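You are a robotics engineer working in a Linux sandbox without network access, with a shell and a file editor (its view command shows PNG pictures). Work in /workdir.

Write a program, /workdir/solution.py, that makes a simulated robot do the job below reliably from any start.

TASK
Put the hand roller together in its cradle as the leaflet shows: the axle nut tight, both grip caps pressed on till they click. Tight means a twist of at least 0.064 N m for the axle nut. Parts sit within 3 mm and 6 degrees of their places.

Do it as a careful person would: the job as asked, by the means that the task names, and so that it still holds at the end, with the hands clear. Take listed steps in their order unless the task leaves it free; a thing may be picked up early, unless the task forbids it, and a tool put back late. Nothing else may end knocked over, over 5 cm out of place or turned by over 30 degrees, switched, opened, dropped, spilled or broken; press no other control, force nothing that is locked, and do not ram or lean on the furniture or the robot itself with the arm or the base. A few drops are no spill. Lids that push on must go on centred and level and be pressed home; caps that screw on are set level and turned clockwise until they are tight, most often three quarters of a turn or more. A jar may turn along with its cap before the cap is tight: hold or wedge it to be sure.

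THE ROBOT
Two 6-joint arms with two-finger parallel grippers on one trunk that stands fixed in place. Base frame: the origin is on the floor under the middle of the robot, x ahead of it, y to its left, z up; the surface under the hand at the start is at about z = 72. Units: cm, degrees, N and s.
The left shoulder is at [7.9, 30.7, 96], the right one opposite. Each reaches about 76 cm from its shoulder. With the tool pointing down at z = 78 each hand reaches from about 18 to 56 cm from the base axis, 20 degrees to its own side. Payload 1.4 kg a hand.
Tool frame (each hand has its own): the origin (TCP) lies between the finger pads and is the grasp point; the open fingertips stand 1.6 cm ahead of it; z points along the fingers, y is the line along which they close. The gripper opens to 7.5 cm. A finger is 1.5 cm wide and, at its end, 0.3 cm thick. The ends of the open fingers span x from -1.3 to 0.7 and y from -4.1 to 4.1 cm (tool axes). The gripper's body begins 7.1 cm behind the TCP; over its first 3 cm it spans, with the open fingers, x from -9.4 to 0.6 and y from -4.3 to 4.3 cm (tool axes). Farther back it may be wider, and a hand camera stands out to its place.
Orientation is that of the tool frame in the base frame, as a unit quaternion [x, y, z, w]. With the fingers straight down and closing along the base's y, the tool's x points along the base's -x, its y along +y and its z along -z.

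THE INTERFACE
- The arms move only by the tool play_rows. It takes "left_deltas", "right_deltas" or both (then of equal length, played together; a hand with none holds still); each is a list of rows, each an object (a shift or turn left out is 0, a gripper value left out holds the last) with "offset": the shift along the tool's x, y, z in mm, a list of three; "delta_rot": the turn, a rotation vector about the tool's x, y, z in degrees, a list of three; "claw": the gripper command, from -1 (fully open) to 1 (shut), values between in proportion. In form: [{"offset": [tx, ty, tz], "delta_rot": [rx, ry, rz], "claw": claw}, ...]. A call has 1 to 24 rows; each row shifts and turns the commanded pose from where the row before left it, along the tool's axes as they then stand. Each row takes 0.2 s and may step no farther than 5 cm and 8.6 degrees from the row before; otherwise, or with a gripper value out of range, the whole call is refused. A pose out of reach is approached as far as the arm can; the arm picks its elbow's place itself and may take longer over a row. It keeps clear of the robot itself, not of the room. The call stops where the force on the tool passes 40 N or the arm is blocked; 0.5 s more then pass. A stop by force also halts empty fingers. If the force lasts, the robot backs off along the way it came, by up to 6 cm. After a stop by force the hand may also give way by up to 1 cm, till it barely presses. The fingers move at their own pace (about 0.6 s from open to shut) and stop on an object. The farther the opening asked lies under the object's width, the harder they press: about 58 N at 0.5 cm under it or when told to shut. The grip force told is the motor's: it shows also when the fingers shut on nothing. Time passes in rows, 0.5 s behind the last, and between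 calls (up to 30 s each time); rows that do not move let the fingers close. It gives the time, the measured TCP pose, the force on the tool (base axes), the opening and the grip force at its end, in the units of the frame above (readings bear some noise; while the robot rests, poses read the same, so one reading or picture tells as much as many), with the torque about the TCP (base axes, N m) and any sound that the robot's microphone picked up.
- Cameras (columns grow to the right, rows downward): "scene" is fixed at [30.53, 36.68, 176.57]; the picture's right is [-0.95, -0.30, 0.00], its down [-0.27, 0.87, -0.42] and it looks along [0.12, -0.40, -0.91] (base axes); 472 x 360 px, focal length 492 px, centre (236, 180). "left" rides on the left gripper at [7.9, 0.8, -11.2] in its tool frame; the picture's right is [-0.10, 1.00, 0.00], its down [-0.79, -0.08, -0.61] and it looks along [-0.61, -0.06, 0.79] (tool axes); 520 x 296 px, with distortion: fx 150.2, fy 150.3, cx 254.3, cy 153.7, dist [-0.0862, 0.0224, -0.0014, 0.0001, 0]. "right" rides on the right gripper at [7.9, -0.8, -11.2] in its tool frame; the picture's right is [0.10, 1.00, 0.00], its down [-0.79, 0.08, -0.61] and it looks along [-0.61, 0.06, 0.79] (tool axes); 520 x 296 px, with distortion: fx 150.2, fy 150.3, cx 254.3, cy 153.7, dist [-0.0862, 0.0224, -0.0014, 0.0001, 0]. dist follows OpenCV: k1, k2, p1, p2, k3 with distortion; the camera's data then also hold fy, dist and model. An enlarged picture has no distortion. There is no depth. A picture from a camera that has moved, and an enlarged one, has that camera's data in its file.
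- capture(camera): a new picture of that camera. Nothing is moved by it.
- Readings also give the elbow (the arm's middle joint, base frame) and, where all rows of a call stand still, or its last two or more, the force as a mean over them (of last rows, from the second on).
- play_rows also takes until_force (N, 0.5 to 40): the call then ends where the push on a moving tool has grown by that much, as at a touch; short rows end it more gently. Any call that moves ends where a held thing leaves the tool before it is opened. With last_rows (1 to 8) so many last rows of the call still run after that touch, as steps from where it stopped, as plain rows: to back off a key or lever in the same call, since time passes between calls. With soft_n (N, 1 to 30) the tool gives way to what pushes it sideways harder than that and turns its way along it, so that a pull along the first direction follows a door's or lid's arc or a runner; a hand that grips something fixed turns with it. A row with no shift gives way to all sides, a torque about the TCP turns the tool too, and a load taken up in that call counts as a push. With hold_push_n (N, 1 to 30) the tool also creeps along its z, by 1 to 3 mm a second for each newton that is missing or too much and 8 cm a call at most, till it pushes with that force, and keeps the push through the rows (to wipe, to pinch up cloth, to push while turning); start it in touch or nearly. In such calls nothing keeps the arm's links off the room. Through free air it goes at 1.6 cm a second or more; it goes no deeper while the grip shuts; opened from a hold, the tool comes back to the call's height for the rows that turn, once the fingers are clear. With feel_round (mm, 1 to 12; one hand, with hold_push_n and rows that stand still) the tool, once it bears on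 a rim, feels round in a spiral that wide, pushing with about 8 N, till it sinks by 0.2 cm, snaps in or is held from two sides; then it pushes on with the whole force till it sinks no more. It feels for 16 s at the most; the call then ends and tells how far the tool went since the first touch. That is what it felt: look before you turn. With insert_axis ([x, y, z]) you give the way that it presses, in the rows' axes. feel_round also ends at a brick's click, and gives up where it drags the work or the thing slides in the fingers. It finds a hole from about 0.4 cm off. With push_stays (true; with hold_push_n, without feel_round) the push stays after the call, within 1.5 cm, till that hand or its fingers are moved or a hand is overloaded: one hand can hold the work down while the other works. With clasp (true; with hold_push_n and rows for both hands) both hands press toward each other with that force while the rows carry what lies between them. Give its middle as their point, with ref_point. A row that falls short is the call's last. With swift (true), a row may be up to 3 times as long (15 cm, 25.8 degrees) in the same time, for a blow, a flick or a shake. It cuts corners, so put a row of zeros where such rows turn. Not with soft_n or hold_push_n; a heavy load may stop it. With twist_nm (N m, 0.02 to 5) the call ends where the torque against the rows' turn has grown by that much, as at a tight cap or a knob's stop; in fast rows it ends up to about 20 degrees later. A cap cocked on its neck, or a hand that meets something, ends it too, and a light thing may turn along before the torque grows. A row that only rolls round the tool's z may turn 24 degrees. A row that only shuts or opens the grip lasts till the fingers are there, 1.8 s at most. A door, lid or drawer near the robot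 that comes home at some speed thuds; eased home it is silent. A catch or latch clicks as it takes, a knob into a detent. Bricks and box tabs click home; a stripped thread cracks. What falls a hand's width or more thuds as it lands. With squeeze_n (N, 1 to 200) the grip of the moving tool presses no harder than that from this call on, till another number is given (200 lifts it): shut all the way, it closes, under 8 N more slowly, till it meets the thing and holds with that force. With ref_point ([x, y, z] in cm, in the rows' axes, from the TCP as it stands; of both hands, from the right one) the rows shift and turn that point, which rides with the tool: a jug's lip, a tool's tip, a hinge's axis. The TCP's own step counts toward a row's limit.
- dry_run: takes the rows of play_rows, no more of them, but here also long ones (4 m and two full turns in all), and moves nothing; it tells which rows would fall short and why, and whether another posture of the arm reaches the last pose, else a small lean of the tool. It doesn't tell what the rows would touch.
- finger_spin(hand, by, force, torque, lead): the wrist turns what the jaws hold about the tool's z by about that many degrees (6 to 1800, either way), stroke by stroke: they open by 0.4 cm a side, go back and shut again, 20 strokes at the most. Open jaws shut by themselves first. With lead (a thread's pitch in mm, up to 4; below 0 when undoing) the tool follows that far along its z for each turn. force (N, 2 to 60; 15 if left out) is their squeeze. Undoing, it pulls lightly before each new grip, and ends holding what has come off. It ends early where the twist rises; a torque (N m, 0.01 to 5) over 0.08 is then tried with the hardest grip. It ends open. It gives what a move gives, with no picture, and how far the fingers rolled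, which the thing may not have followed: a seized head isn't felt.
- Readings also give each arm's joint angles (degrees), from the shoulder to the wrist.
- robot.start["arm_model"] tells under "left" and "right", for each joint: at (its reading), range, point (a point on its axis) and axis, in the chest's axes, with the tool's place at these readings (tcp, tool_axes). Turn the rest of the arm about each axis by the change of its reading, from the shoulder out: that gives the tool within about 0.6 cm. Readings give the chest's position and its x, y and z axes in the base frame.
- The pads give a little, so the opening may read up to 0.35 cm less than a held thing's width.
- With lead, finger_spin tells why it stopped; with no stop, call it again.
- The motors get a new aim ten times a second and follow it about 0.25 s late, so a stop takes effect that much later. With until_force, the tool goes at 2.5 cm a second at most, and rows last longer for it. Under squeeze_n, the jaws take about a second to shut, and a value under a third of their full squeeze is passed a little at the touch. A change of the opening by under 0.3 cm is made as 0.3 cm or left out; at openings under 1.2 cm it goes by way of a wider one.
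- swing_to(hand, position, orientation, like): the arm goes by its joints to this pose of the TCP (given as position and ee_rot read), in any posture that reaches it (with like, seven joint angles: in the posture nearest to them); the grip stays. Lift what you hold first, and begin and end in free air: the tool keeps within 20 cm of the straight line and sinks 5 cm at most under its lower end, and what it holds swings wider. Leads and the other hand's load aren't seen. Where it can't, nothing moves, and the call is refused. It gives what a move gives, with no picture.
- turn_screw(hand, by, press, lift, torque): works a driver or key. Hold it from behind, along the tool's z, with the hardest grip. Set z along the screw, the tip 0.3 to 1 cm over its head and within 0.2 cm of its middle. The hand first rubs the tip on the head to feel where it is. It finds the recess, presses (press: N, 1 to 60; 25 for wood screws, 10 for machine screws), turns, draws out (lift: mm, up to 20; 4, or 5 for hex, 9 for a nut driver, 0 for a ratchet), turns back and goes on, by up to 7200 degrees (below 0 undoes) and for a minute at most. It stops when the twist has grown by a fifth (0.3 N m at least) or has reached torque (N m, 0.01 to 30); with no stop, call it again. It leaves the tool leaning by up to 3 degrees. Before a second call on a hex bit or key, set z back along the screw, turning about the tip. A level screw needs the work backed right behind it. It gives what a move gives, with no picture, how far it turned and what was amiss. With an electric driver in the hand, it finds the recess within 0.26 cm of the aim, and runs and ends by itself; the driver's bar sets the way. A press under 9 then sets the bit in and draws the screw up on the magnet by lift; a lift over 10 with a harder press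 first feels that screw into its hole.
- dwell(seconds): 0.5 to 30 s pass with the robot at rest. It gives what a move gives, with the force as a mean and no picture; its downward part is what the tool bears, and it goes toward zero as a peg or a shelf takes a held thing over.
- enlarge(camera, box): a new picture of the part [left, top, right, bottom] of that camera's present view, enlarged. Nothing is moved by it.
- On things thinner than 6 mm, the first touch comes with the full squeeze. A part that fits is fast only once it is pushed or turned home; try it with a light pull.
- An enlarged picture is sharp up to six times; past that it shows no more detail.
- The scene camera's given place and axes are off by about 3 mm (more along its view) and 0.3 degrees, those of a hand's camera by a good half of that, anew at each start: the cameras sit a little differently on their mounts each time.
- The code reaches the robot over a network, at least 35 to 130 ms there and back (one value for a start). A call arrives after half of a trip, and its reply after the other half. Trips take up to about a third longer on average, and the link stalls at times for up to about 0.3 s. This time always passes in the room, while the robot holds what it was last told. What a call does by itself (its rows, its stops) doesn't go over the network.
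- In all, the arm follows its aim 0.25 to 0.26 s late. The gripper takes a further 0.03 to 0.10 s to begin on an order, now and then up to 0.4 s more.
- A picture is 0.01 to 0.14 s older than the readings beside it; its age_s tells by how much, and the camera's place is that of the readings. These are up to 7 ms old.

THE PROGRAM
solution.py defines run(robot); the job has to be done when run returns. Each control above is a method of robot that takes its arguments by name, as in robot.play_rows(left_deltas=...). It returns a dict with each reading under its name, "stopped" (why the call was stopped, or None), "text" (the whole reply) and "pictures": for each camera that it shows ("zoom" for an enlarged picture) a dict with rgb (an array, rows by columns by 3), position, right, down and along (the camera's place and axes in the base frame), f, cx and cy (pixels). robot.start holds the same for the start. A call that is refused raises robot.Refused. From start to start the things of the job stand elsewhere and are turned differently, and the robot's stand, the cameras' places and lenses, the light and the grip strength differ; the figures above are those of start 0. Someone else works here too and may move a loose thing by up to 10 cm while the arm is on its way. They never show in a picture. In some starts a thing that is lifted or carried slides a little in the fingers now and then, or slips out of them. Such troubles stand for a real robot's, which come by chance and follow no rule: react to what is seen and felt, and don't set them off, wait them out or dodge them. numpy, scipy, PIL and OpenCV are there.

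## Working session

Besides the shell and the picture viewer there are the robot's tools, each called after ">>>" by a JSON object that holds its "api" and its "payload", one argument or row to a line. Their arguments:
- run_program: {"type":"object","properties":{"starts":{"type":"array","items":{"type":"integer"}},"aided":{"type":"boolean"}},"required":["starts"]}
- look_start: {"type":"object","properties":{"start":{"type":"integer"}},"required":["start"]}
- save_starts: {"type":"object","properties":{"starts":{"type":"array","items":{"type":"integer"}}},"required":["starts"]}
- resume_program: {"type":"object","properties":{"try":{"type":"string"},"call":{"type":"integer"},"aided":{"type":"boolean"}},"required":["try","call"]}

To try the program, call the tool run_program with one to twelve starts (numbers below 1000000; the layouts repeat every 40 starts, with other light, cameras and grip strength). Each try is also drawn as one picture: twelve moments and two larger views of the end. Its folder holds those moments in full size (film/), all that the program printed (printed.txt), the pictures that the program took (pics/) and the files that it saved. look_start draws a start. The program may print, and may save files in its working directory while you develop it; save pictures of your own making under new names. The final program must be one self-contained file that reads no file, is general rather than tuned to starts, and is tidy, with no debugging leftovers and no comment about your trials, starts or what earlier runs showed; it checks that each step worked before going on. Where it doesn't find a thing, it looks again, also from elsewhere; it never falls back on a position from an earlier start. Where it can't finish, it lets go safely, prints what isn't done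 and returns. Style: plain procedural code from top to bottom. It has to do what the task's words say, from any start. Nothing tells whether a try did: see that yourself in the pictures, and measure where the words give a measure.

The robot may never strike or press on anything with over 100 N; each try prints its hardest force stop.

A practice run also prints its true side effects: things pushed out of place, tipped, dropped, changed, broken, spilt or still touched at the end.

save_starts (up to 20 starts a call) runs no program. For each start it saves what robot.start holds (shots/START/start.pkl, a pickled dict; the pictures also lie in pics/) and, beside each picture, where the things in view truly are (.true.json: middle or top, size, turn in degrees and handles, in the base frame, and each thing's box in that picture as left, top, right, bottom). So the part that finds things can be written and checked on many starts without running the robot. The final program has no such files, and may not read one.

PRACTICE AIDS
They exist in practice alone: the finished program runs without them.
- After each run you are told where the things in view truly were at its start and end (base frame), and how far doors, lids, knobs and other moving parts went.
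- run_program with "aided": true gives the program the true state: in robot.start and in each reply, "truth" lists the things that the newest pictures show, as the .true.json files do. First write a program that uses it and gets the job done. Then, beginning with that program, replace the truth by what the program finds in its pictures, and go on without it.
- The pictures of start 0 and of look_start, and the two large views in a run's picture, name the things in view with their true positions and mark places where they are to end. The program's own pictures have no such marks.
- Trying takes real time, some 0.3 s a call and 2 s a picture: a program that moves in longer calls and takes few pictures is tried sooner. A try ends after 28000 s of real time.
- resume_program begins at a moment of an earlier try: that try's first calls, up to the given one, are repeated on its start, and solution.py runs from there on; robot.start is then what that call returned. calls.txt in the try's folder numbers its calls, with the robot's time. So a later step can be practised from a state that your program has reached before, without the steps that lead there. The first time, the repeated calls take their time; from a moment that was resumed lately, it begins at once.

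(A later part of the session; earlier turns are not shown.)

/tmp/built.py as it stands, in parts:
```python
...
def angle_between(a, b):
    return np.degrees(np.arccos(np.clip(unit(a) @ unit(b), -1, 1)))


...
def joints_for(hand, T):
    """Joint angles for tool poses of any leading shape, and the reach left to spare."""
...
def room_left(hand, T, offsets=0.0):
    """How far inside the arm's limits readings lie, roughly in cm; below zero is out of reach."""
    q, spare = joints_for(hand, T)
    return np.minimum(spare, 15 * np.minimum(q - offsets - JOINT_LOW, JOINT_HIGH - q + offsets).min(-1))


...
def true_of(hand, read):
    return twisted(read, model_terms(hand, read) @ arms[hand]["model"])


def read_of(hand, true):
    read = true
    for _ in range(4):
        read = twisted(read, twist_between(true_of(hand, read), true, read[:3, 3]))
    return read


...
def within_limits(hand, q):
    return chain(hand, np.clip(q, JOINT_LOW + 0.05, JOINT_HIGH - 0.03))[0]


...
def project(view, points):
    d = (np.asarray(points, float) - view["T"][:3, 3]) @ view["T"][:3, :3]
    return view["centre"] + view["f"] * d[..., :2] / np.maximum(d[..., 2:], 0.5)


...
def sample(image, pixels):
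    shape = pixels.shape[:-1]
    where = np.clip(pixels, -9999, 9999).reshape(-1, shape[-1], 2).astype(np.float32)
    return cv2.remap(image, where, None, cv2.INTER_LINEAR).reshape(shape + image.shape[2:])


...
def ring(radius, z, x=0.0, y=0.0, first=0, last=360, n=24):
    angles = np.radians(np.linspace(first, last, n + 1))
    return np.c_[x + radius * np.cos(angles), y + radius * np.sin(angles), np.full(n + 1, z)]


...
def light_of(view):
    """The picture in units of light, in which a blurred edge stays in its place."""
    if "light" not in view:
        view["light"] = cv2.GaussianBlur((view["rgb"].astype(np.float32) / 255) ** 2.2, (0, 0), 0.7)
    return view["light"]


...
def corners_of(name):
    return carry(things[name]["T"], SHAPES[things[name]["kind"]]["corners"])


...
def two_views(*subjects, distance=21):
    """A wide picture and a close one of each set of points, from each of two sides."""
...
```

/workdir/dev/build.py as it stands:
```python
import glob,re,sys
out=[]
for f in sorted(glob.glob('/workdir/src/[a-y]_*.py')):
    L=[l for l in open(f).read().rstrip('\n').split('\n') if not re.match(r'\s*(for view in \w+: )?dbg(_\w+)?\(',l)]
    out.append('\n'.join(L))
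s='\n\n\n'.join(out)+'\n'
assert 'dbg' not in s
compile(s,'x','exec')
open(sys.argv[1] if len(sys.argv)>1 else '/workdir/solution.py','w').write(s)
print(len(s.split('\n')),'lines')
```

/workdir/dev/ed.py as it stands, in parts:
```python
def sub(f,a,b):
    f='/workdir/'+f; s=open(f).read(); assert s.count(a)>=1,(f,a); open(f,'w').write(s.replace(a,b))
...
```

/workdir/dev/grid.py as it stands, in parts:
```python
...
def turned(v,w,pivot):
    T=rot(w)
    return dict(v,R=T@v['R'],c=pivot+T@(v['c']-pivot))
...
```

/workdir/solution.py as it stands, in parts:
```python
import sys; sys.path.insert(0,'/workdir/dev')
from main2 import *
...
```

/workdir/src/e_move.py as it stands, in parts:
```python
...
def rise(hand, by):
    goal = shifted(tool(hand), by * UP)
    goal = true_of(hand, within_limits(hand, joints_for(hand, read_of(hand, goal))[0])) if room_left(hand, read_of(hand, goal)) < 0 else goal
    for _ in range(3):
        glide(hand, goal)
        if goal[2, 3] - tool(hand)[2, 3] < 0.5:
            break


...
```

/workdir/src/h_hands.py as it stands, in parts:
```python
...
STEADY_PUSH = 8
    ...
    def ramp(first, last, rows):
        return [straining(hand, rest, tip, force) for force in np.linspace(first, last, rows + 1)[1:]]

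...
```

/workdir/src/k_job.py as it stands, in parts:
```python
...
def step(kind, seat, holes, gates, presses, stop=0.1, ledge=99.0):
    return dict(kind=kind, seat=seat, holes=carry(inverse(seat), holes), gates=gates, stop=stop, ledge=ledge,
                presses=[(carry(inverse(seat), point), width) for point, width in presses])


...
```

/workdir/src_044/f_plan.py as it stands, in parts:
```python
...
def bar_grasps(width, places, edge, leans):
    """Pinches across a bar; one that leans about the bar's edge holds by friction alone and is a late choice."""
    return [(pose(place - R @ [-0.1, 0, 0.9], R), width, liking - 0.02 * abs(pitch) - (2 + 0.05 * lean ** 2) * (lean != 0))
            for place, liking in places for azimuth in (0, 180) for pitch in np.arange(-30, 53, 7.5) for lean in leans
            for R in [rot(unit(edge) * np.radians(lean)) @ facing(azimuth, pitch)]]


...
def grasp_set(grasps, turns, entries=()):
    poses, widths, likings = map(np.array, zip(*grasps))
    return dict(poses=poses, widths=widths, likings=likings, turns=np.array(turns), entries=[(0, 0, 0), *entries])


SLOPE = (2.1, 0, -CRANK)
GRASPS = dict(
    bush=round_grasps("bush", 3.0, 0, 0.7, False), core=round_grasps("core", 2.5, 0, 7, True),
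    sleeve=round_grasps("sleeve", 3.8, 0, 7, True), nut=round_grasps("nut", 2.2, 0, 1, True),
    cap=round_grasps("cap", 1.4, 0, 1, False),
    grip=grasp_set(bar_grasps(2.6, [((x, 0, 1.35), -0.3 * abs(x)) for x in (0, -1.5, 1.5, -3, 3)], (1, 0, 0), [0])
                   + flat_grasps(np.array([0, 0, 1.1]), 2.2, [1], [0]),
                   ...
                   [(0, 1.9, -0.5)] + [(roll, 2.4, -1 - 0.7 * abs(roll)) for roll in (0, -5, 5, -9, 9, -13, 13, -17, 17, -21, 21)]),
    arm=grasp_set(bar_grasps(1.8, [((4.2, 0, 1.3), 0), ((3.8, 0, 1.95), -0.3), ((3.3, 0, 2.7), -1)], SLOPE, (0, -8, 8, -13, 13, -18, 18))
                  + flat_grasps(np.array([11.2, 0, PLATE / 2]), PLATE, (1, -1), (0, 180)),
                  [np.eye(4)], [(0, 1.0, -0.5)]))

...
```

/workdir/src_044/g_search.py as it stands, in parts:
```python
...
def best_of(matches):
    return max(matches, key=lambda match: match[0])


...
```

```bash
cd /workdir; sed -n 1385,1830p /tmp/built.py
```

```text
        best, which = np.maximum(best, score), np.where(score > best, k, which)
    peaks = np.argwhere(best == cv2.dilate(best, np.ones((9, 9), np.uint8)))
    peaks = peaks[np.argsort(-best[tuple(peaks.T)])[:count]]
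    return [shifted(poses[which[tuple(peak)]], np.r_[FIELD_CORNER + CELL * (peak + 50), 0]) for peak in peaks]


def tint_of(views, kind, T, known):
    """The colour of a part's upper side against the mat's: brightness, redness and yellowness, as logarithms."""
    shape, colours = SHAPES[kind], []
    points = carry(T, shape["skin"] + 0.15 * unit(shape["middle"] - shape["skin"]))
    for view in views:
        seen = unhidden(view, points, known)
        if seen.sum() > 10 and view["inner"].sum() > 2000:
            mat = np.median(view["rgb"][view["inner"] > 0], 0)
            colours.append(np.log((sample(view["rgb"], project(view, points[seen])[None])[0] + 10.0) / (mat + 10)))
    red, green, blue = np.concatenate(colours).T if colours else np.zeros((3, 1))
    return np.median([green, red - green, green - blue], 1)


def support_gap(kind, T, known):
    """How far a part would hang in the air, or below zero, lie inside the mat or something else."""
    points = carry(T, np.r_[SHAPES[kind]["corners"], SHAPES[kind]["skin"]])
    return min([above_ground(points)] + [part_gap(other, place, points) for other, place in known])


def hole_on_top(views, T):
    """Whether the upper end of a standing cap shows its dark hole."""
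    top = carry(T, [0, 0, 1.1 * (T[2, 2] > 0)])
    shades = [[np.median(sample(light_of(view), project(view, top + ring(radius, 0))[None])) for radius in (0.08, 0.5)] for view in views]
    return 2 * sum(inner < 0.35 * outer for inner, outer in shades) > len(shades)


def weigh_up(views, kind, T, known):
    """A rough pose fitted to the pictures, and before it, how well edges, colour and support bear it out."""
    views = [view for view in views if in_picture(view, carry(T, SHAPES[kind]["corners"])).mean() > 0.3]
    for reach in (0.45, 0.25):
        T, share, _ = fit_shape(views, SHAPES[kind], T, spread_of(0.35, 8), known, reach)
    usual, play = TINTS[kind]
    middle = SHAPES[kind]["middle"]
    if any(other == kind and np.linalg.norm(carry(T, middle) - carry(place, middle)) < 1.1 for other, place in known):
        return 0.0, T
    strange = np.maximum(np.abs(tint_of(views, kind, T, known) - usual) / play - 1, 0).sum()
    if kind == "arm" and abs(T[2, 1]) > 0.95:
        strange = 0  # upright steel mirrors the mat
    if kind == "cap" and abs(T[2, 2]) > 0.8:
        strange += hole_on_top(views, T) == (T[2, 2] > 0)
    return share - 0.3 * strange - 0.6 * max(abs(support_gap(kind, T, known)) - 0.12, 0), T


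def best_of(matches):
    return max(matches, key=lambda match: match[0])


def polish(views, kind, match, known, rounds):
    """Tries poses close to a match for as long as it is not convincing."""
    for _ in range(rounds):
        if match[0] > 0.85:
            break
        sway = np.radians(12 if SHAPES[kind]["round"] else 5)
        T = twisted(match[1], world["dice"].normal(0, [0.15] * 3 + [sway] * 3), carry(match[1], SHAPES[kind]["middle"]))
        match = best_of([match, weigh_up(views, kind, T, known)])
    return match


def search(views, names):
    """Finds these parts anew in the pictures; those that are not seen are forgotten."""
    for name in names:
        things.pop(name, None)
    views = [view for view in views if view["fixed"]]
    layers, fields = [edge_layers(view, others_than()) for view in views], {}
    for name in sorted(names, key=lambda name: list(TINTS).index(STEPS[name]["kind"])) if views else []:
        kind, known, match = STEPS[name]["kind"], others_than(), (-1.0, np.eye(4))
        for stance in sorted(STANCES[kind], key=lambda T: tilt_between(kind, T, STEPS[name]["seat"]) > 45):
            if match[0] < 0.75:
                guesses = likely_poses(layers, fields, kind, stance, 6 if SHAPES[kind]["round"] else 3)
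                found = best_of([weigh_up(views, kind, T, known) for T in guesses])
                match = best_of([match, polish(views, kind, found, known, 8 * (0.35 < found[0] < 0.75))])
        if match[0] > 0.55:
            things[name] = dict(kind=kind, T=match[1])
    if all(name in things and name in names for name in BUSHES) and things[BUSHES[0]]["T"][2, 2] < things[BUSHES[1]]["T"][2, 2]:
        things[BUSHES[0]], things[BUSHES[1]] = things[BUSHES[1]], things[BUSHES[0]]


def levelled(kind, T):
    """A pose made exact where the part plainly rests on the mat or the table in one of its stances."""
    for stance in STANCES[kind]:
        for turned in GRASPS[kind]["turns"]:
            up = (T @ turned)[:3, :3] @ stance[2, :3]
            if angle_between(up, UP) < (5 if SHAPES[kind]["round"] else 1.5):
                flat = twisted(T, np.r_[0, 0, 0, np.cross(up, UP)], carry(T, SHAPES[kind]["middle"]))
                gap = above_ground(carry(flat, SHAPES[kind]["corners"]))
                return shifted(flat, -gap * UP) if abs(gap) < 0.15 else T
    return T


def look_closely(name):
    """Takes a loose part's exact pose from two sides; where it is not there, gives the wide pictures taken."""
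    kind, known, middle = things[name]["kind"], others_than(name), middle_of(name)
    views = two_views(middle + (corners_of(name) - middle) + 0.7 * unit(corners_of(name) - middle))
    guesses, ground = [things[name]["T"]], middle * [1, 1, 0] - above_ground(middle[None] * [1, 1, 0]) * UP
    for stance in STANCES[kind] if kind in ("bush", "nut", "cap") else []:
        guesses += [pose(ground, turn("z", yaw)) @ stance for yaw in range(0, 360 if abs(stance[2, 2]) < 0.9 else 1, 30)]
    close = [view for view in views if "fixed" not in view]
    worth, T = polish(close, kind, best_of([weigh_up(close, kind, T, known) for T in guesses]), known, 16)
    if worth < 0.56:
        return [view for view in views if "fixed" in view]
    things[name]["T"] = levelled(kind, T)
    return None


def locate(name):
    """Finds a loose part: where it was, else near there, else anywhere, with views from ever new places."""
    for shift in (3, -3, 6, None):
        for _ in range(2):
            if name in things:
                views = look_closely(name)
                if views is None:
                    return
                search(views, [name])
        if shift is not None:
            search(overview(shift), [other for other in STEPS if other not in world["fitted"]])
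    raise Trouble("the %s is nowhere to be seen" % name)


# ---------------------------------------------------------------- picking up and putting on

SQUEEZE = dict(bush=30, core=20, sleeve=2, nut=15, cap=12, grip=40, arm=55)


def moved_with(name, T, plan):
    """Takes a part's new pose, and moves the planned grasp along."""
    plan["start"] = T @ inverse(things[name]["T"]) @ plan["start"]
    things[name]["T"] = T


def way_out(T):
    """The direction in which open fingers leave a part: straight up, unless one of them is under it."""
    return -T[:3, 2] if abs(T[2, 1]) > 0.4 else UP


def pick_up(name, plan):
    hand, kind, way = plan["hand"], things[name]["kind"], way_out(plan["start"] @ plan["grasp"])
    world["grasp"] = plan["key"]
    approach(hand, shifted(plan["start"] @ plan["grasp"], 3 * way), plan["width"] + FINGER_ROOM)
    look(hand, 1.6, middle_of(name))
    view = close_up(hand, corners_of(name))
    T, share, _ = refit(name, [view], (0.2, 0.2, 0.02), (0.5, 0.5, 2), 0.3)
    if share < 0.5:
        raise Trouble("the %s is not where it was" % name)
    moved_with(name, T, plan)
    goal = plan["start"] @ plan["grasp"]
    for height, sideways in ((1.6, 0.15), (0.5, 0.1), (0, 0.1)):
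        glide(hand, shifted(goal, height * way))
        settle(hand, shifted(goal, height * way), np.array([[0, 0, 1.2]]), sideways, 0.08 + 0.2 * height)
    shut(hand, SQUEEZE[kind])
    look(hand, 1.6, middle_of(name))
    things[name]["T"], arms[hand]["held"] = plan["start"], name
    view = close_up(hand, corners_of(name))
    T, share, _ = refit(name, [view], (0.15, 0.15, 0.04), (0.5, 0.5, 2), 0.25)
    arms[hand].update(hold=inverse(tool(hand)) @ T, held_width=arms[hand]["width"], lost=False)
    lift_clear(hand)
    check_hold(hand)


def lift_clear(hand):
    """Raises the held part off the mat, or off the axle or the pins."""
    arm = arms[hand]
    kind, T = things[arm["held"]]["kind"], tool(hand) @ arm["hold"]
    frame = obstacles(*[name for name in things if name != "frame"])
    rise(hand, max([3] + [z + 1.5 for z in range(11) if part_gap(kind, shifted(T, z * UP), frame) < 0]))


def still_held(hand):
    arm = arms[hand]
    return arm["held"] and not arm["lost"] and arm["width"] > arm["held_width"] - 0.6


def check_hold(hand, from_two_sides=False):
    """Looks whether the part is still in the fingers, and follows it if it has slid."""
    name = arms[hand]["held"]
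    if not still_held(hand):
        raise Trouble("the %s has slipped out of the fingers" % name)
    for count in range(3 if from_two_sides or arms[hand]["watcher"] else 1):
        if refit_hold(hand, post_watcher(hand) if from_two_sides or count else ()):
            return
    raise Trouble("the %s has shifted too far in the fingers" % name)


def refit_hold(hand, views):
    """Takes the part's pose in the fingers from these views, else from a new one; tells whether it was made out."""
    arm = arms[hand]
    name = arm["held"]
    now, was, fits = tool(hand), tool(hand) @ arm["hold"], []
    things[name]["T"] = was
    shifts, turns = (0.2, (1, 3, 1)) if views else ((0.2, 0.01, 0.2), (0.1, 3, 0.1)) if arm["watcher"] else ((0.1, 0.03, 0.1), (0.5, 3, 0.5))
    views = views or [close_up(arm["watcher"] or hand, corners_of(name))]
    if arm["watcher"]:
        things["hand"]["T"] = now
    for slide, swing in [(0, 0), (0.2, 0), (0.4, 0), (0.1, 6), (0.1, -6), (0.3, 12), (0.3, -12)]:
        things[name]["T"] = twisted(was, np.r_[-slide * UP, np.radians(swing) * now[:3, 1]], carry(now, [0, 0, 1]))
        fits.append(refit(name, views, shifts, turns, 0.25, now[:3, :3]))
        if fits[-1][1] > 0.72:
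            break
    T, share, _ = max(fits, key=lambda fit: fit[1] + 0.12 * (fit is fits[0]))
    change = twist_between(was, T, carry(was, SHAPES[things[name]["kind"]]["middle"]))
    if share > 0.4 and (np.linalg.norm(change[:3]) > 0.03 or np.linalg.norm(change[3:]) > 0.015):
        arm["hold"] = inverse(now) @ T
    things[name]["T"] = now @ arm["hold"]
    return share > 0.4


def lower(hand, goal, points, to, step, stray=np.inf):
    """Sinks along the vertical through a pose to a height over it, unless it catches or strays; gives the offsets on the way."""
    lag, track = -0.5, [(carry(tool(hand), points) - carry(goal, points)).mean(0)]
    while len(track) < 60 and track[-1][2] > to + 0.06:
        height = track[-1][2]
        down = np.clip(height - to, 0.15, step if lag < 0.25 else 0.2)
        nudge(hand, shifted(goal, height * UP), points, 0.35, down)
        track.append((carry(tool(hand), points) - carry(goal, points)).mean(0))
        sunk = height - track[-1][2]
        lag = max(0.0 if sunk > 0.08 else -0.5, min(lag + down - sunk, 0.3 if sunk > 0.08 else 9))
        if lag > 0.7 or np.linalg.norm(track[-1][:2]) > stray or arms[hand]["force"][2] > 6 and sunk < 0.15:
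            break
    return np.array(track)


def line_up(hand, goal, points, within):
    """Brings points of the tool over their places, checking by the grid; tells whether they came near."""
    for _ in range(3):
        settle(hand, goal, points, within, 0.15)
        if not arms[hand]["watcher"]:
            look(hand, 1.6)
        if misses(hand, goal, points)[0] < within + 0.02:
            break
    return misses(hand, goal, points)[0] < within + 0.15


def next_try(caught, window, sight):
    """The offset at which a part most likely goes on, after those at which it has caught; sight is least sure in depth."""
    offsets = np.mgrid[-20:21, -20:21].transpose(1, 2, 0) * 0.02
    belief = (1 + (np.sum(offsets ** 2, -1) - 0.6 * (offsets @ sight) ** 2) / 0.12 ** 2) ** -2.5
    for offset in caught:
        belief *= 1 - 0.75 * np.exp(-(np.linalg.norm(offsets - offset, axis=-1) / window) ** 4)
    return offsets.reshape(-1, 2)[cv2.GaussianBlur(belief, (0, 0), np.hypot(window / 2, 0.02) / 0.02).argmax()]


def feed(hand, seat, holes, gate):
    """Takes the held part through a gate: lines up over it, and backs off to try beside it where it catches."""
    arm, places, caught, drifts, astray = arms[hand], carry(seat, holes), [], [np.zeros(2)], 0
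    entry, passed, window = gate
    while len(caught) < 14 and astray < 3:
        swing = (0, 0, 0.012, -0.012)[len(caught) % 4] * (len(holes) > 1)
        aim = next_try(caught, window, unit((places.mean(0) - (tool(hand) @ arm["mount"])[:3, 3])[:2])) - np.mean(drifts, 0)
        goal = twisted(seat, np.r_[aim, 0, 0, 0, swing], places.mean(0)) @ inverse(arm["hold"])
        points = carry(arm["hold"], holes)
        track = lower(hand, goal, points, entry + 0.5, 0.6)
        if track[-1, 2] < entry + 0.56:
            astray += not line_up(hand, shifted(goal, (entry + 0.3) * UP), points, max(window / 2, 0.05))
            track = lower(hand, goal, points, passed, 0.2, window + 0.17)
        check_hold(hand)
        miss = carry(tool(hand) @ arm["hold"], holes) - places
        if miss[:, 2].max() < passed + 0.2 and np.linalg.norm(miss.mean(0)[:2]) < window + 0.3:
            return
        drifts.append(track[np.argmax(track[:, 2] < max(entry + 0.03, track[-1, 2] + 0.1)), :2].clip(-0.15, 0.15))
        caught.append(aim + drifts[-1])
        glide(hand, shifted(tool(hand), 1.1 * UP))
        if arm["watcher"]:
            check_hold(hand)
    raise Trouble("the %s does not go on" % arm["held"])


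def slide_home(hand, seat, ledge):
    """Opens the fingers a little, and rattles the part between them for as long as it hangs on the axle's ledge."""
    arm = arms[hand]
    name = arm["held"]
    things[name]["T"] = tool(hand) @ arm["hold"]
    open_to(hand, arm["held_width"] + 0.55)
    here = arm["read"]
    ways = np.array([here[:3, 1], unit(np.cross(here[:3, 1], UP))])
    for count in range(14):
        if (things[name]["T"] - seat)[2, 3] < ledge - 0.4:
            return True
        view = close_up(hand, corners_of(name))
        T, share, _ = refit(name, [view], 0.15, 3, 0.3)
        if share < 0.55:
            return True
        things[name]["T"] = T
        angles = np.radians(45) * np.arange(1, 21) * (-1) ** count
        play(hand, [shifted(here, [0.55 * np.sin(a), 0.35 * (count % 3 > 0) * np.cos(a)] @ ways) for a in angles] + [here] * 2)
    return False


def post_watcher(hand):
    """A level hand's camera sees its load only edge on: the other one takes it from two sides, and stays over it."""
    arm, other = arms[hand], HANDS[hand == "left"]
    name, arm["watcher"] = arm["held"], other
    things[name]["T"], things["hand"] = tool(hand) @ arm["hold"], dict(kind="hand", T=tool(hand))
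    middle, views = middle_of(name), []
    options = [(worth, (T @ arms[other]["mount"])[:3, 3] - middle, T) for distance in (22, 26, 31)
               for worth, _, T in viewpoints(other, middle, distance, corners_of(name)[::5])]
    if not options:
        raise Trouble("no place to watch from")
    arms[other]["parked"] = False
    for T in best_of([(a[0] + 1.5 * b[0] + 0.2 * min(angle_between(a[1], b[1]), 35), a[2], b[2]) for a in options for b in options])[1:]:
        follow(other, route(other, T))
        look(other, 1.6, middle * [1, 1, 0])
        views.append(close_up(other, corners_of(name)))
    return views


def recall_watcher(hand):
    other, arms[hand]["watcher"] = arms[hand]["watcher"], None
    if other:
        try:
            park(other)
        finally:
            del things["hand"]


def put_on(hand, seat, holes, gates, stop):
    arm = arms[hand]
    travel(hand, shifted(seat @ inverse(arm["hold"]), (gates[0][0] + 1.6) * UP))
    look(hand, 1.6)
    check_hold(hand, abs(tool(hand)[2, 1]) > 0.8)
    for gate in gates:
        feed(hand, seat, holes, gate)
    lower(hand, seat @ inverse(arm["hold"]), carry(arm["hold"], holes), stop, 0.5)
    recall_watcher(hand)


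def let_go(hand, lift):
    arm = arms[hand]
    open_to(hand, arm["held_width"] + 1.1)
    arm["held"] = None
    if way_out(tool(hand)) is not UP:
        glide(hand, shifted(tool(hand), 3.2 * way_out(tool(hand))))
    rise(hand, lift)


# ---------------------------------------------------------------- putting down

def come_to_rest(kind, T):
    """The pose into which a part settles when it is let go on the mat."""
    options = [(angle_between(stance[2, :3], turned[2, :3]), turned, stance) for stance in STANCES[kind] for turned in T @ GRASPS[kind]["turns"]]
    angle, T, stance = min(options, key=lambda option: option[0])
    corners = carry(T, SHAPES[kind]["corners"])
    foot = corners[corners[:, 2] < corners[:, 2].min() + 0.05].mean(0)
    T = twisted(T, np.r_[0, 0, 0, unit(np.cross(T[:3, :3] @ stance[2, :3], UP)) * np.radians(angle)], foot)
    return shifted(T, -carry(T, SHAPES[kind]["corners"])[:, 2].min() * UP)


def put_down(hand, end):
    arm = arms[hand]
    thing = things[arm["held"]]
    travel(hand, shifted(end @ inverse(arm["hold"]), 2.5 * UP))
    look(hand, 1.6)
    lower(hand, end @ inverse(arm["hold"]), carry(arm["hold"], [SHAPES[thing["kind"]]["middle"]]), -0.1, 0.5)
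    thing["T"] = come_to_rest(thing["kind"], tool(hand) @ arm["hold"])
    let_go(hand, 3)


def set_aside(hand):
    """Puts the held part down on a free spot, if possible standing as it now hangs."""
    arm = arms[hand]
    name, kind = arm["held"], things[arm["held"]]["kind"]
    places = depots(name, STANCES[kind], [0])[:, 0]
    tilts = np.repeat([tilt_between(kind, tool(hand) @ arm["hold"], T) for T in places[:, 0]], places.shape[1])
    poses = places.reshape(-1, 4, 4) @ inverse(arm["hold"])
    lowest = (poses[:, 2, :3] @ hand_points(arm["held_width"] + 1.1).T).min(1) + poses[:, 2, 3]
    poses[:, 2, 3] += np.maximum(0.2 - lowest, 0)
    worths = worth_of(np.minimum(room_at(hand, poses), room_at(hand, pose(3 * UP) @ poses))) + 3 * np.minimum(lowest, 0) - tilts / 15
    T, worth = best_usable(hand, poses, worths, arm["held_width"] + 1.1, 3.0, obstacles(name))
    if worth == -np.inf:
        raise Trouble("there is no room to put the %s down" % name)
    put_down(hand, T @ arm["hold"])


def free_hands():
    """After a mishap, leaves both hands empty and up in the air; a part that was lost is forgotten."""
    take_in(world["robot"].dwell(seconds=1))
    for hand in HANDS:
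        recall_watcher(hand)
    for hand, arm in arms.items():
        if still_held(hand):
            lift_clear(hand)
            set_aside(hand)
        elif not arm["parked"]:
            open_to(hand, arm["width"] + 1.2)
            things.pop(arm["held"], None)
            arm["held"] = None
            if tool(hand)[2, 3] < AXLE_TOP + 3:
                rise(hand, AXLE_TOP + 3 - tool(hand)[2, 3])


# ---------------------------------------------------------------- pressing

STEADY_PUSH = 8


def press_pose(name, place, width):
    """A hand, its pose and the point of its fingertips for pressing on a place."""
    points = obstacles(name)
    for pitch in np.arange(0, 61, 7.5):
        tip, options = np.array([0.5 if pitch else -0.05, 0, 1.6]), []
        poses = np.array([pose(place + 0.3 * UP - facing(a, pitch) @ tip, facing(a, pitch)) for a in range(-180, 180, 10)])
        for hand in HANDS:
            room = np.minimum(room_at(hand, poses), room_at(hand, pose(3 * UP) @ poses))
            worths = worth_of(room - 0.7) - arms[hand]["parked"]
            options.append((hand, *best_usable(hand, poses, worths, width, 2.5, points)))
        hand, T, worth = max(options, key=lambda option: option[2])
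        if worth > -np.inf:
            return hand, shifted(T, -0.3 * UP), tip
    raise Trouble("the %s cannot be pressed" % name)


def bear_down(hand, tip, most, clicks):
    """Pushes straight down, lightly and then in ever harder thrusts, until something has clicked or a force is reached.

    Gives the direction in which the fingers slid off, if they did."""
    rest, steady = arms[hand]["read"], np.zeros(3)
    out, trim = unit((rest[:3, 3] - arm_base(hand)) * [1, 1, 0]), np.zeros(3)

    def ramp(first, last, rows):
        return [straining(hand, rest, tip, force) for force in np.linspace(first, last, rows + 1)[1:]]

    for force in np.arange(4, most + 0.1, 4):
        before, peak, steady = steady, trim - force * UP, trim - min(force, STEADY_PUSH) * UP
        path = ramp(before, peak, 6 if force <= STEADY_PUSH else 11) + ramp(peak, peak, 3) + ramp(peak, steady, 8 * (force > STEADY_PUSH))
        reply = play(hand, path, start=straining(hand, rest, tip, before))
        slid = (carry(arms[hand]["read"], tip) - carry(rest, tip)) * [1, 1, 0]
        if reply["stopped"] or world["clicks"] > clicks or np.linalg.norm(slid) > 0.9:
            break
        trim += 0.35 * (force <= STEADY_PUSH) * (arms[hand]["force"] @ out) * out
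    if not reply["stopped"]:
        play(hand, ramp(steady, np.zeros(3), 6), start=path[-1])
    return unit(slid) * (np.linalg.norm(slid) > 0.7)


def press(name, place, width, most):
    """Presses on a place with the fingertips; gives the direction in which they slid off, if they did."""
    hand, goal, tip = press_pose(name, place, width)
    clicks, slid = world["clicks"], np.zeros(3)
    approach(hand, shifted(goal, 2.5 * UP), width)
    look(hand, 1.6, place)
    lower(hand, goal, tip[None], 0.7, 0.6)
    if line_up(hand, shifted(goal, 0.5 * UP), tip[None], 0.08):
```

```bash
cd /workdir; sed -n 1830,2090p /tmp/built.py
```

```text
    if line_up(hand, shifted(goal, 0.5 * UP), tip[None], 0.08):
        lower(hand, goal, tip[None], 0.08, 0.2)
        slid = bear_down(hand, tip, most, clicks)
    rise(hand, 2.5)
    return slid


# ---------------------------------------------------------------- turning the nut

NUT_OPENING, NUT_LEAD = 3.2, 0.1
NUT_SQUEEZE, NUT_TWIST = 25, 0.075


def nut_grasp(azimuth, pitch):
    """The tool's pose, from the middle of the nut's seat, with its fingertips just clear of the side arm."""
    R = facing(azimuth, pitch)
    pad, lowest = [-0.3 - pitch / 300, 0, 1.1 - pitch / 150], [0.55, 0, 1.6]
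    return pose(0.12 * UP - R @ pad * [1, 1, 0] - R @ lowest * UP, R)


def nut_strokes(place):
    """The hand, the pitch and the run of azimuths, clockwise, that give the longest stroke."""
    azimuths, points, options = np.arange(170, -171, -5), obstacles("nut", "frame", "arm", "upper bush", "sleeve", "core"), []
    for hand in HANDS:
        for pitch in np.arange(0, 61, 7.5):
            poses = np.array([shifted(nut_grasp(a, pitch), place) for a in azimuths])
            good = np.minimum(room_at(hand, poses), room_at(hand, pose(2 * UP) @ poses)) > 1
            good[good] = [hand_gap(T, NUT_OPENING, points) > 0.4 for T in poses[good]]
            for run in np.split(np.arange(len(good)), np.nonzero(np.diff(good))[0] + 1):
                if good[run[0]] and len(run) > 4:
                    spare = max(len(run) - 29, 0) // 2
                    run = run[spare:spare + 29]
                    options.append((np.log(len(run)) - pitch / 45 + spare / 100, hand, pitch, azimuths[run].tolist()))
    if not options:
        raise Trouble("the nut cannot be reached")
    return max(options)[1:]


def turn_once(hand, poses, nut):
    """Grips the nut and turns it along these poses; gives the angle, the twist at the end and what stopped it."""
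    arm, points = arms[hand], carry(inverse(poses[0]), [nut])
    glide(hand, poses[0])
    look(hand, 1.6)
    settle(hand, poses[0], points, 0.15, 0.1)
    shut(hand, NUT_SQUEEZE)
    gripped = arm["width"] > 1.7
    reply = play(hand, [read_of(hand, shifted(T, -0.15 * UP)) for T in poses[:len(poses) if gripped else 1]], twist_nm=NUT_TWIST)
    reached = min(range(len(poses)), key=lambda k: angle_between(poses[k][:3, 1], tool(hand)[:3, 1]))
    open_to(hand, NUT_OPENING)
    play(hand, line(arm["read"], read_of(hand, shifted(poses[reached], 0.5 * UP)), 0.8, 4)
         + [read_of(hand, shifted(T, 0.5 * UP)) for T in poses[reached::-1]])
    return (5 * reached, reply[hand + "_torque"][2], reply["stopped"] or "") if gripped else (0, 0.0, "")


def run_nut_down(height):
    """Turns the nut down from that height over its seat, at last in short strokes; tells whether it came tight.

    The joints' friction can feign a tight nut's twist, and the fingers can slide on a tight nut
    before they feel it, so it has to hold out against most of several strokes."""
    place = carry(things["frame"]["T"], STEPS["nut"]["seat"][:3, 3])
    hand, pitch, azimuths = nut_strokes(place)
    poses = [shifted(nut_grasp(azimuth, pitch), place) for azimuth in azimuths]
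    approach(hand, shifted(poses[0], 2.5 * UP), NUT_OPENING)
    look(hand, 1.6)
    glide(hand, shifted(poses[0], 0.8 * UP))
    to_go, free_twist, felt, held_out = height / NUT_LEAD, 0.15, [False], [False]
    while to_go > -2 and not (sum(held_out[-6:]) >= 4 and any(felt[-6:])):
        short = to_go < 0.5 or held_out[-1]
        angle, twist, stop = turn_once(hand, poses[:9] if short else poses, place + 0.5 * UP)
        to_go -= max(angle, 30) / 360
        free_twist = max(free_twist, twist) if to_go > 1.5 else free_twist
        felt.append(to_go < 1.5 and ("torque" in stop or twist > free_twist + 0.08))
        held_out.append(felt[-1] or short and "left the tool" in stop)
    rise(hand, 2.5)
    return to_go > -2 or sum(felt) >= 3


# ---------------------------------------------------------------- the leaflet's steps
# Seats are in the frame's own axes.  A gate is a height over the seat at which a
# hole meets something, a height at which it has passed that, and its play there.
# A press is a point of the seated part with the fingers' opening for it.

def step(kind, seat, holes, gates, presses, stop=0.1, ledge=99.0):
    return dict(kind=kind, seat=seat, holes=carry(inverse(seat), holes), gates=gates, stop=stop, ledge=ledge,
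                presses=[(carry(inverse(seat), point), width) for point, width in presses])


def cap_step(x):
    return step("cap", pose([x, 0, 5.9]), [(x, 0, 5.9)], [(0.9, 0.55, 0.12)], [((x, 0, 7.1), 0)])


STEPS = {
    "lower bush": step("bush", pose([0, 0, 0.3]), [(0, 0, 0.3)], [(9.9, 9.45, 0.09)], [((0, 0, 1), 2.0)], 2.4, 8.5),
    "core": step("core", pose([0, 0, 1]), [(0, 0, 1)], [(9.2, 8.7, 0.45), (0.8, 0.35, 0.12)], [((0, 0, 8), 1.9)]),
    "sleeve": step("sleeve", pose([0, 0, 1]), [(0, 0, 1)], [(9.2, 8.7, 0.8), (7, 6.5, 0.1)], [((0, 0, 8), 3.0)]),
    "upper bush": step("bush", pose([0, 0, 8.7], turn("x", 180)), [(0, 0, 7.2)], [(3, 2.55, 0.09)], [((0, 0, 8.7), 1.4)], ledge=1.6),
    "grip": step("grip", pose([11.2, 0, 3.4]), [(x, 0, 3.4) for x in PIN_AT], [(3.4, 2.9, 0.12)], [((11.2, 0, 5.6), 0)], ledge=2.6),
    "arm": step("arm", pose([0, 0, 5.6]), [(0, 0, 8.7)] + [(x, 0, 5.6) for x in PIN_AT], [(1.5, 0.75, 0.12)],
                [((0, 0, 9), 1.2), ((11.2, 0, 5.9), 0)]),
    "nut": step("nut", pose([0, 0, 9]), [(0, 0, 9)], [(1.2, 0.8, 0.1)], [], 0.55),
    "near cap": cap_step(PIN_AT[0]),
    "far cap": cap_step(PIN_AT[1])}


def seat_of(name):
    seat = things["frame"]["T"] @ STEPS[name]["seat"]
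    if name == "sleeve":
        ends = carry(things["core"]["T"], [(0, 0, 0), (0, 0, 7)])
        return shifted(seat, (ends[ends[:, 2].argmax()] - carry(seat, 7 * UP)) * [1, 1, 0])
    return seat


def inspect_frame():
    """Measures the frame anew, and gives the close pictures taken."""
    tips = [carry(things["frame"]["T"], drum(1.0, z - 1.5, z + 0.5, x)) for x, z in [(0, AXLE_TOP)] + [(x, PIN_TOP) for x in PIN_AT]]
    for distance in (22, 25, 19):
        views = [view for view in two_views(corners_of("frame"), *tips, distance=distance) if "fixed" not in view]
        was = things["frame"]["T"]
        for reach in (0.2,) if world["fitted"] else (0.4, 0.2):
            things["frame"]["T"], share, _ = refit("frame", views, (0.1, 0.1, 0.03), (0.2, 0.5, 0.5), reach)
        if share > 0.5:
            break
        things["frame"]["T"] = was if share < 0.35 else things["frame"]["T"]
    return views


def height_over_seat(name):
    """How far a part stands above its seat, by the fit that explains the pictures best; None if it is not there."""
    step, fits = STEPS[name], []
    things[name] = dict(kind=step["kind"], T=things["frame"]["T"] @ step["seat"])
    views = inspect_frame()
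    seat = things["frame"]["T"] @ step["seat"]
    for height in [*np.arange(0, 1.7, 0.2), step["ledge"]]:
        things[name]["T"] = shifted(seat, height * UP)
        fits.append(refit(name, views, 0.12, 2, 0.25))
    things[name]["T"], share, _ = max(fits, key=lambda fit: fit[1])
    miss = carry(things[name]["T"], step["holes"]) - carry(seat, step["holes"])
    if share < 0.5 or np.abs(miss[:, :2]).max() > 0.35:
        del things[name]
        return None
    return miss[:, 2].max()


def lies_on_frame(name):
    """Whether a part that was not seen elsewhere is on the frame, ready to be pressed or turned home."""
    if name in things and np.linalg.norm((things[name]["T"] - seat_of(name))[:2, 3]) > 3:
        return False
    height = height_over_seat(name)
    return height is not None and height < STEPS[name]["ledge"] - 0.3


def fetch(name):
    """Takes a loose part, regrasping it on the mat if need be; gives the hand and the pose in which to let it go."""
    step = STEPS[name]
    for _ in range(5):
        locate(name)
        plan, last = plan_way(name, shifted(seat_of(name), step["stop"] * UP), step["gates"][0][0] + 1.6 - step["stop"])
        pick_up(name, plan)
        if last:
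            return plan["hand"], plan["end"]
        put_down(plan["hand"], plan["end"])
    raise Trouble("the %s cannot be gripped as it has to be" % name)


def place_part(name):
    step = STEPS[name]
    hand, end = fetch(name)
    middle = SHAPES[step["kind"]]["middle"]
    stop = (carry(end, middle) - carry(seat_of(name), middle))[2]
    seat, world["clicks"] = shifted(end, -stop * UP), 0
    put_on(hand, seat, carry(inverse(seat) @ seat_of(name), step["holes"]), step["gates"], stop)
    slide_home(hand, seat, step["ledge"])
    let_go(hand, max(2.5, 11.5 - tool(hand)[2, 3]))


def press_home(name):
    """Presses a part ever harder until it is seen on its seat, a cap until it has clicked as well."""
    step = STEPS[name]
    is_cap, aside = step["kind"] == "cap", np.zeros(3)
    for count, most in enumerate((28, 32, 36, None) if is_cap else (24, 28, 32, None) if step["kind"] == "bush" else (12, 20, 28, None)):
        height = height_over_seat(name)
        if height is None or count and height > step["ledge"] - 0.3:
            break
        if (world["clicks"] and height < 0.35) if is_cap else height < 0.15:
            return
        for point, width in step["presses"] if most else []:
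            aside -= 0.2 * press(name, carry(things[name]["T"], point) + aside, width, most)
    raise Trouble("the %s is not down on its seat" % name)


def tighten_nut():
    """Turns the nut until it has resisted with a tight nut's twist and is seen on its seat."""
    resisted = False
    for tries_left in (3, 2, 1, 0):
        height = height_over_seat("nut")
        if height is not None and resisted and height < 0.2:
            return
        if height is None or not tries_left:
            raise Trouble("the nut is not tight")
        resisted = run_nut_down(max(height, 0))


def fit_part(name):
    """Carries out one step, going on from where things then are after each mishap."""
    for attempt in range(7):
        try:
            if attempt:
                free_hands()
            afresh = attempt == 0 or attempt % 3 == 0 and name in things and name != "nut"
            if afresh or not lies_on_frame(name):
                place_part(name)
            if name == "nut":
                tighten_nut()
            else:
                press_home(name)
            world["fitted"].append(name)
            return
        except world["mishaps"] as trouble:
            print("Trying again:", trouble)
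            world["failures"].append(world.pop("grasp", None))
    raise Trouble("the %s could not be fitted" % name)


def drop_off():
    """Lets go of what is still held, as low as it can be brought."""
    for hand in HANDS:
        if arms[hand]["held"]:
            lowest = carry(tool(hand), body_points(hand))[:, 2].min()
            lower(hand, shifted(tool(hand), -lowest * UP), np.zeros((1, 3)), 0, 0.6)
            let_go(hand, 6)


def withdraw():
    for action, *hand in ((free_hands,), (drop_off,), (park, "left"), (park, "right")):
        try:
            action(*hand)
        except world["mishaps"] as trouble:
            print("While taking the hands away:", trouble)


def run(robot):
    wake(robot)
    try:
        find_mat()
        search(overview(0), list(STEPS))
        inspect_frame()
        for name in STEPS:
            fit_part(name)
    except world["mishaps"] as trouble:
        print("Giving up:", trouble)
    withdraw()
    left = [name for name in STEPS if name not in world["fitted"]]
    print("Not done: " + ", ".join(left) if left else "The roller is together, its nut tight and both caps clicked on.")
```

```bash
cd /workdir; cat > dev/lint.py <<'E'
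import ast,sys,builtins,re
s=open(sys.argv[1]).read(); t=ast.parse(s)
top=set()
for n in t.body:
    if isinstance(n,(ast.FunctionDef,ast.ClassDef)): top.add(n.name)
    elif isinstance(n,(ast.Import,ast.ImportFrom)): top|={a.asname or a.name for a in n.names}
    else: top|={x.id for x in ast.walk(n) if isinstance(x,ast.Name) and isinstance(x.ctx,ast.Store)}
loads={x.id for x in ast.walk(t) if isinstance(x,ast.Name) and isinstance(x.ctx,ast.Load)}
print('unused top',top-loads)
for f in t.body:
    if isinstance(f,ast.FunctionDef):
        st={x.id for x in ast.walk(f) if isinstance(x,ast.Name) and isinstance(x.ctx,ast.Store)}|{x.arg for x in ast.walk(f) if isinstance(x,ast.arg)}|{x.name for x in ast.walk(f) if isinstance(x,(ast.FunctionDef,ast.ExceptHandler)) and x is not f and x.name}
        ld={x.id for x in ast.walk(f) if isinstance(x,ast.Name) and isinstance(x.ctx,ast.Load)}
        if st-ld-{'_'}: print(f.name,'unused',st-ld-{'_'})
        u=ld-st-top-set(dir(builtins))
        if u: print(f.name,'UNDEFINED',u)
print('long',[(i+1,len(l)) for i,l in enumerate(s.split('\n')) if len(l)>135])
E
python3 dev/lint.py /tmp/built.py; grep -n "slide_home\|return True\|return False" src/h_hands.py src/k_job.py; grep -n -A22 "^def slide_home" src/h_hands.py; grep -n "middle + (corners" src/*
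```

```text
unused top set()
long [(939, 141), (1012, 137), (1413, 138), (1579, 141), (1688, 137), (1728, 145), (1812, 138), (2009, 137)]
src/h_hands.py:160:def slide_home(hand, seat, ledge):
src/h_hands.py:170:            return True
src/h_hands.py:176:            return True
src/h_hands.py:180:    return False
src/k_job.py:75:        return False
src/k_job.py:101:    slide_home(hand, seat, step["ledge"])
160:def slide_home(hand, seat, ledge):
161-    """Opens the fingers a little, and rattles the part between them for as long as it hangs on the axle's ledge."""
162-    arm = arms[hand]
163-    name = arm["held"]
164-    things[name]["T"] = tool(hand) @ arm["hold"]
165-    open_to(hand, arm["held_width"] + 0.55)
166-    here = arm["read"]
167-    ways = np.array([here[:3, 1], unit(np.cross(here[:3, 1], UP))])
168-    for count in range(14):
169-        if (things[name]["T"] - seat)[2, 3] < ledge - 0.4:
170-            return True
171-        view = close_up(hand, corners_of(name))
172-        T, share, _ = refit(name, [view], 0.15, 3, 0.3)
173-        dbg('hangs?', share, show(T), (T - seat)[2, 3])
174-        dbg_keep(view, 'hangs', name, T)
175-        if share < 0.55:
176-            return True
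177-        things[name]["T"] = T
178-        angles = np.radians(45) * np.arange(1, 21) * (-1) ** count
179-        play(hand, [shifted(here, [0.55 * np.sin(a), 0.35 * (count % 3 > 0) * np.cos(a)] @ ways) for a in angles] + [here] * 2)
180-    return False
181-
182-
src/g_search.py:171:    views = two_views(middle + (corners_of(name) - middle) + 0.7 * unit(corners_of(name) - middle))
```

```bash
cd /workdir; cp -r src src_046; cat > /tmp/e1.py <<'E'
import sys; sys.path.insert(0,'/workdir/dev')
from ed import *
sub('src/h_hands.py','''ledge - 0.4:
            return True''','''ledge - 0.4:
            break''')
sub('src/h_hands.py','''        if share < 0.55:
            return True''','''        if share < 0.55:
            break''')
sub('src/h_hands.py''','''+ [here] * 2)
    return False
''','''+ [here] * 2)
''')
sub('src/g_search.py','two_views(middle + (corners_of(name) - middle) + 0.7','two_views(corners_of(name) + 0.7')
sub('src/e_move.py','''    goal = true_of(hand, within_limits(hand, joints_for(hand, read_of(hand, goal))[0])) if room_left(hand, read_of(hand, goal)) < 0 else goal
''','''    if room_left(hand, read_of(hand, goal)) < 0:
        goal = true_of(hand, within_limits(hand, joints_for(hand, read_of(hand, goal))[0]))
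''')
sub('src/f_plan.py','''    arm=grasp_set(bar_grasps(1.8, [((4.2, 0, 1.3), 0), ((3.8, 0, 1.95), -0.3), ((3.3, 0, 2.7), -1)], SLOPE, (0, -8, 8, -13, 13, -18, 18))
''','''    arm=grasp_set(bar_grasps(1.8, [((4.2, 0, 1.3), 0), ((3.8, 0, 1.95), -0.3), ((3.3, 0, 2.7), -1)],
                             SLOPE, (0, -8, 8, -13, 13, -18, 18))
''')
sub('src/g_search.py','''    shades = [[np.median(sample(light_of(view), project(view, top + ring(radius, 0))[None])) for radius in (0.08, 0.5)] for view in views]
''','''    shades = [[np.median(sample(light_of(view), project(view, top + ring(radius, 0))[None])) for radius in (0.08, 0.5)]
              for view in views]
''')
sub('src/h_hands.py','''    shifts, turns = (0.2, (1, 3, 1)) if views else ((0.2, 0.01, 0.2), (0.1, 3, 0.1)) if arm["watcher"] else ((0.1, 0.03, 0.1), (0.5, 3, 0.5))
''','''    if views:
        shifts, turns = 0.2, (1, 3, 1)
    elif arm["watcher"]:
        shifts, turns = (0.2, 0.01, 0.2), (0.1, 3, 0.1)
    else:
        shifts, turns = (0.1, 0.03, 0.1), (0.5, 3, 0.5)
''')
sub('src/h_hands.py','''    for T in best_of([(a[0] + 1.5 * b[0] + 0.2 * min(angle_between(a[1], b[1]), 35), a[2], b[2]) for a in options for b in options])[1:]:
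''','''    pairs = [(a[0] + 1.5 * b[0] + 0.2 * min(angle_between(a[1], b[1]), 35), a[2], b[2]) for a in options for b in options]
    for T in best_of(pairs)[1:]:
''')
sub('src/h_hands.py','''    options = [(angle_between(stance[2, :3], turned[2, :3]), turned, stance) for stance in STANCES[kind] for turned in T @ GRASPS[kind]["turns"]]
''','''    options = [(angle_between(stance[2, :3], turned[2, :3]), turned, stance)
               for stance in STANCES[kind] for turned in T @ GRASPS[kind]["turns"]]
''')
sub('src/h_hands.py','''        path = ramp(before, peak, 6 if force <= STEADY_PUSH else 11) + ramp(peak, peak, 3) + ramp(peak, steady, 8 * (force > STEADY_PUSH))
''','''        thrust = force > STEADY_PUSH
        path = ramp(before, peak, 11 if thrust else 6) + ramp(peak, peak, 3) + ramp(peak, steady, 8 if thrust else 0)
''')
sub('src/h_hands.py','trim += 0.35 * (force <= STEADY_PUSH) * (arms','trim += 0.35 * (not thrust) * (arms')
sub('src/k_job.py','''    for count, most in enumerate((28, 32, 36, None) if is_cap else (24, 28, 32, None) if step["kind"] == "bush" else (12, 20, 28, None)):
''','''    forces = dict(cap=(28, 32, 36), bush=(24, 28, 32)).get(step["kind"], (12, 20, 28))
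    for count, most in enumerate((*forces, None)):
''')
E
python3 /tmp/e1.py; diff -r src src_046 | grep -c '^[<>]'; python3 dev/build.py; python3 dev/lint.py solution.py; time python3 -c "import solution"
```

```text
37
2094 lines
unused top set()
long []
real	0m1.074s
user	0m1.035s
sys	0m0.065s
```

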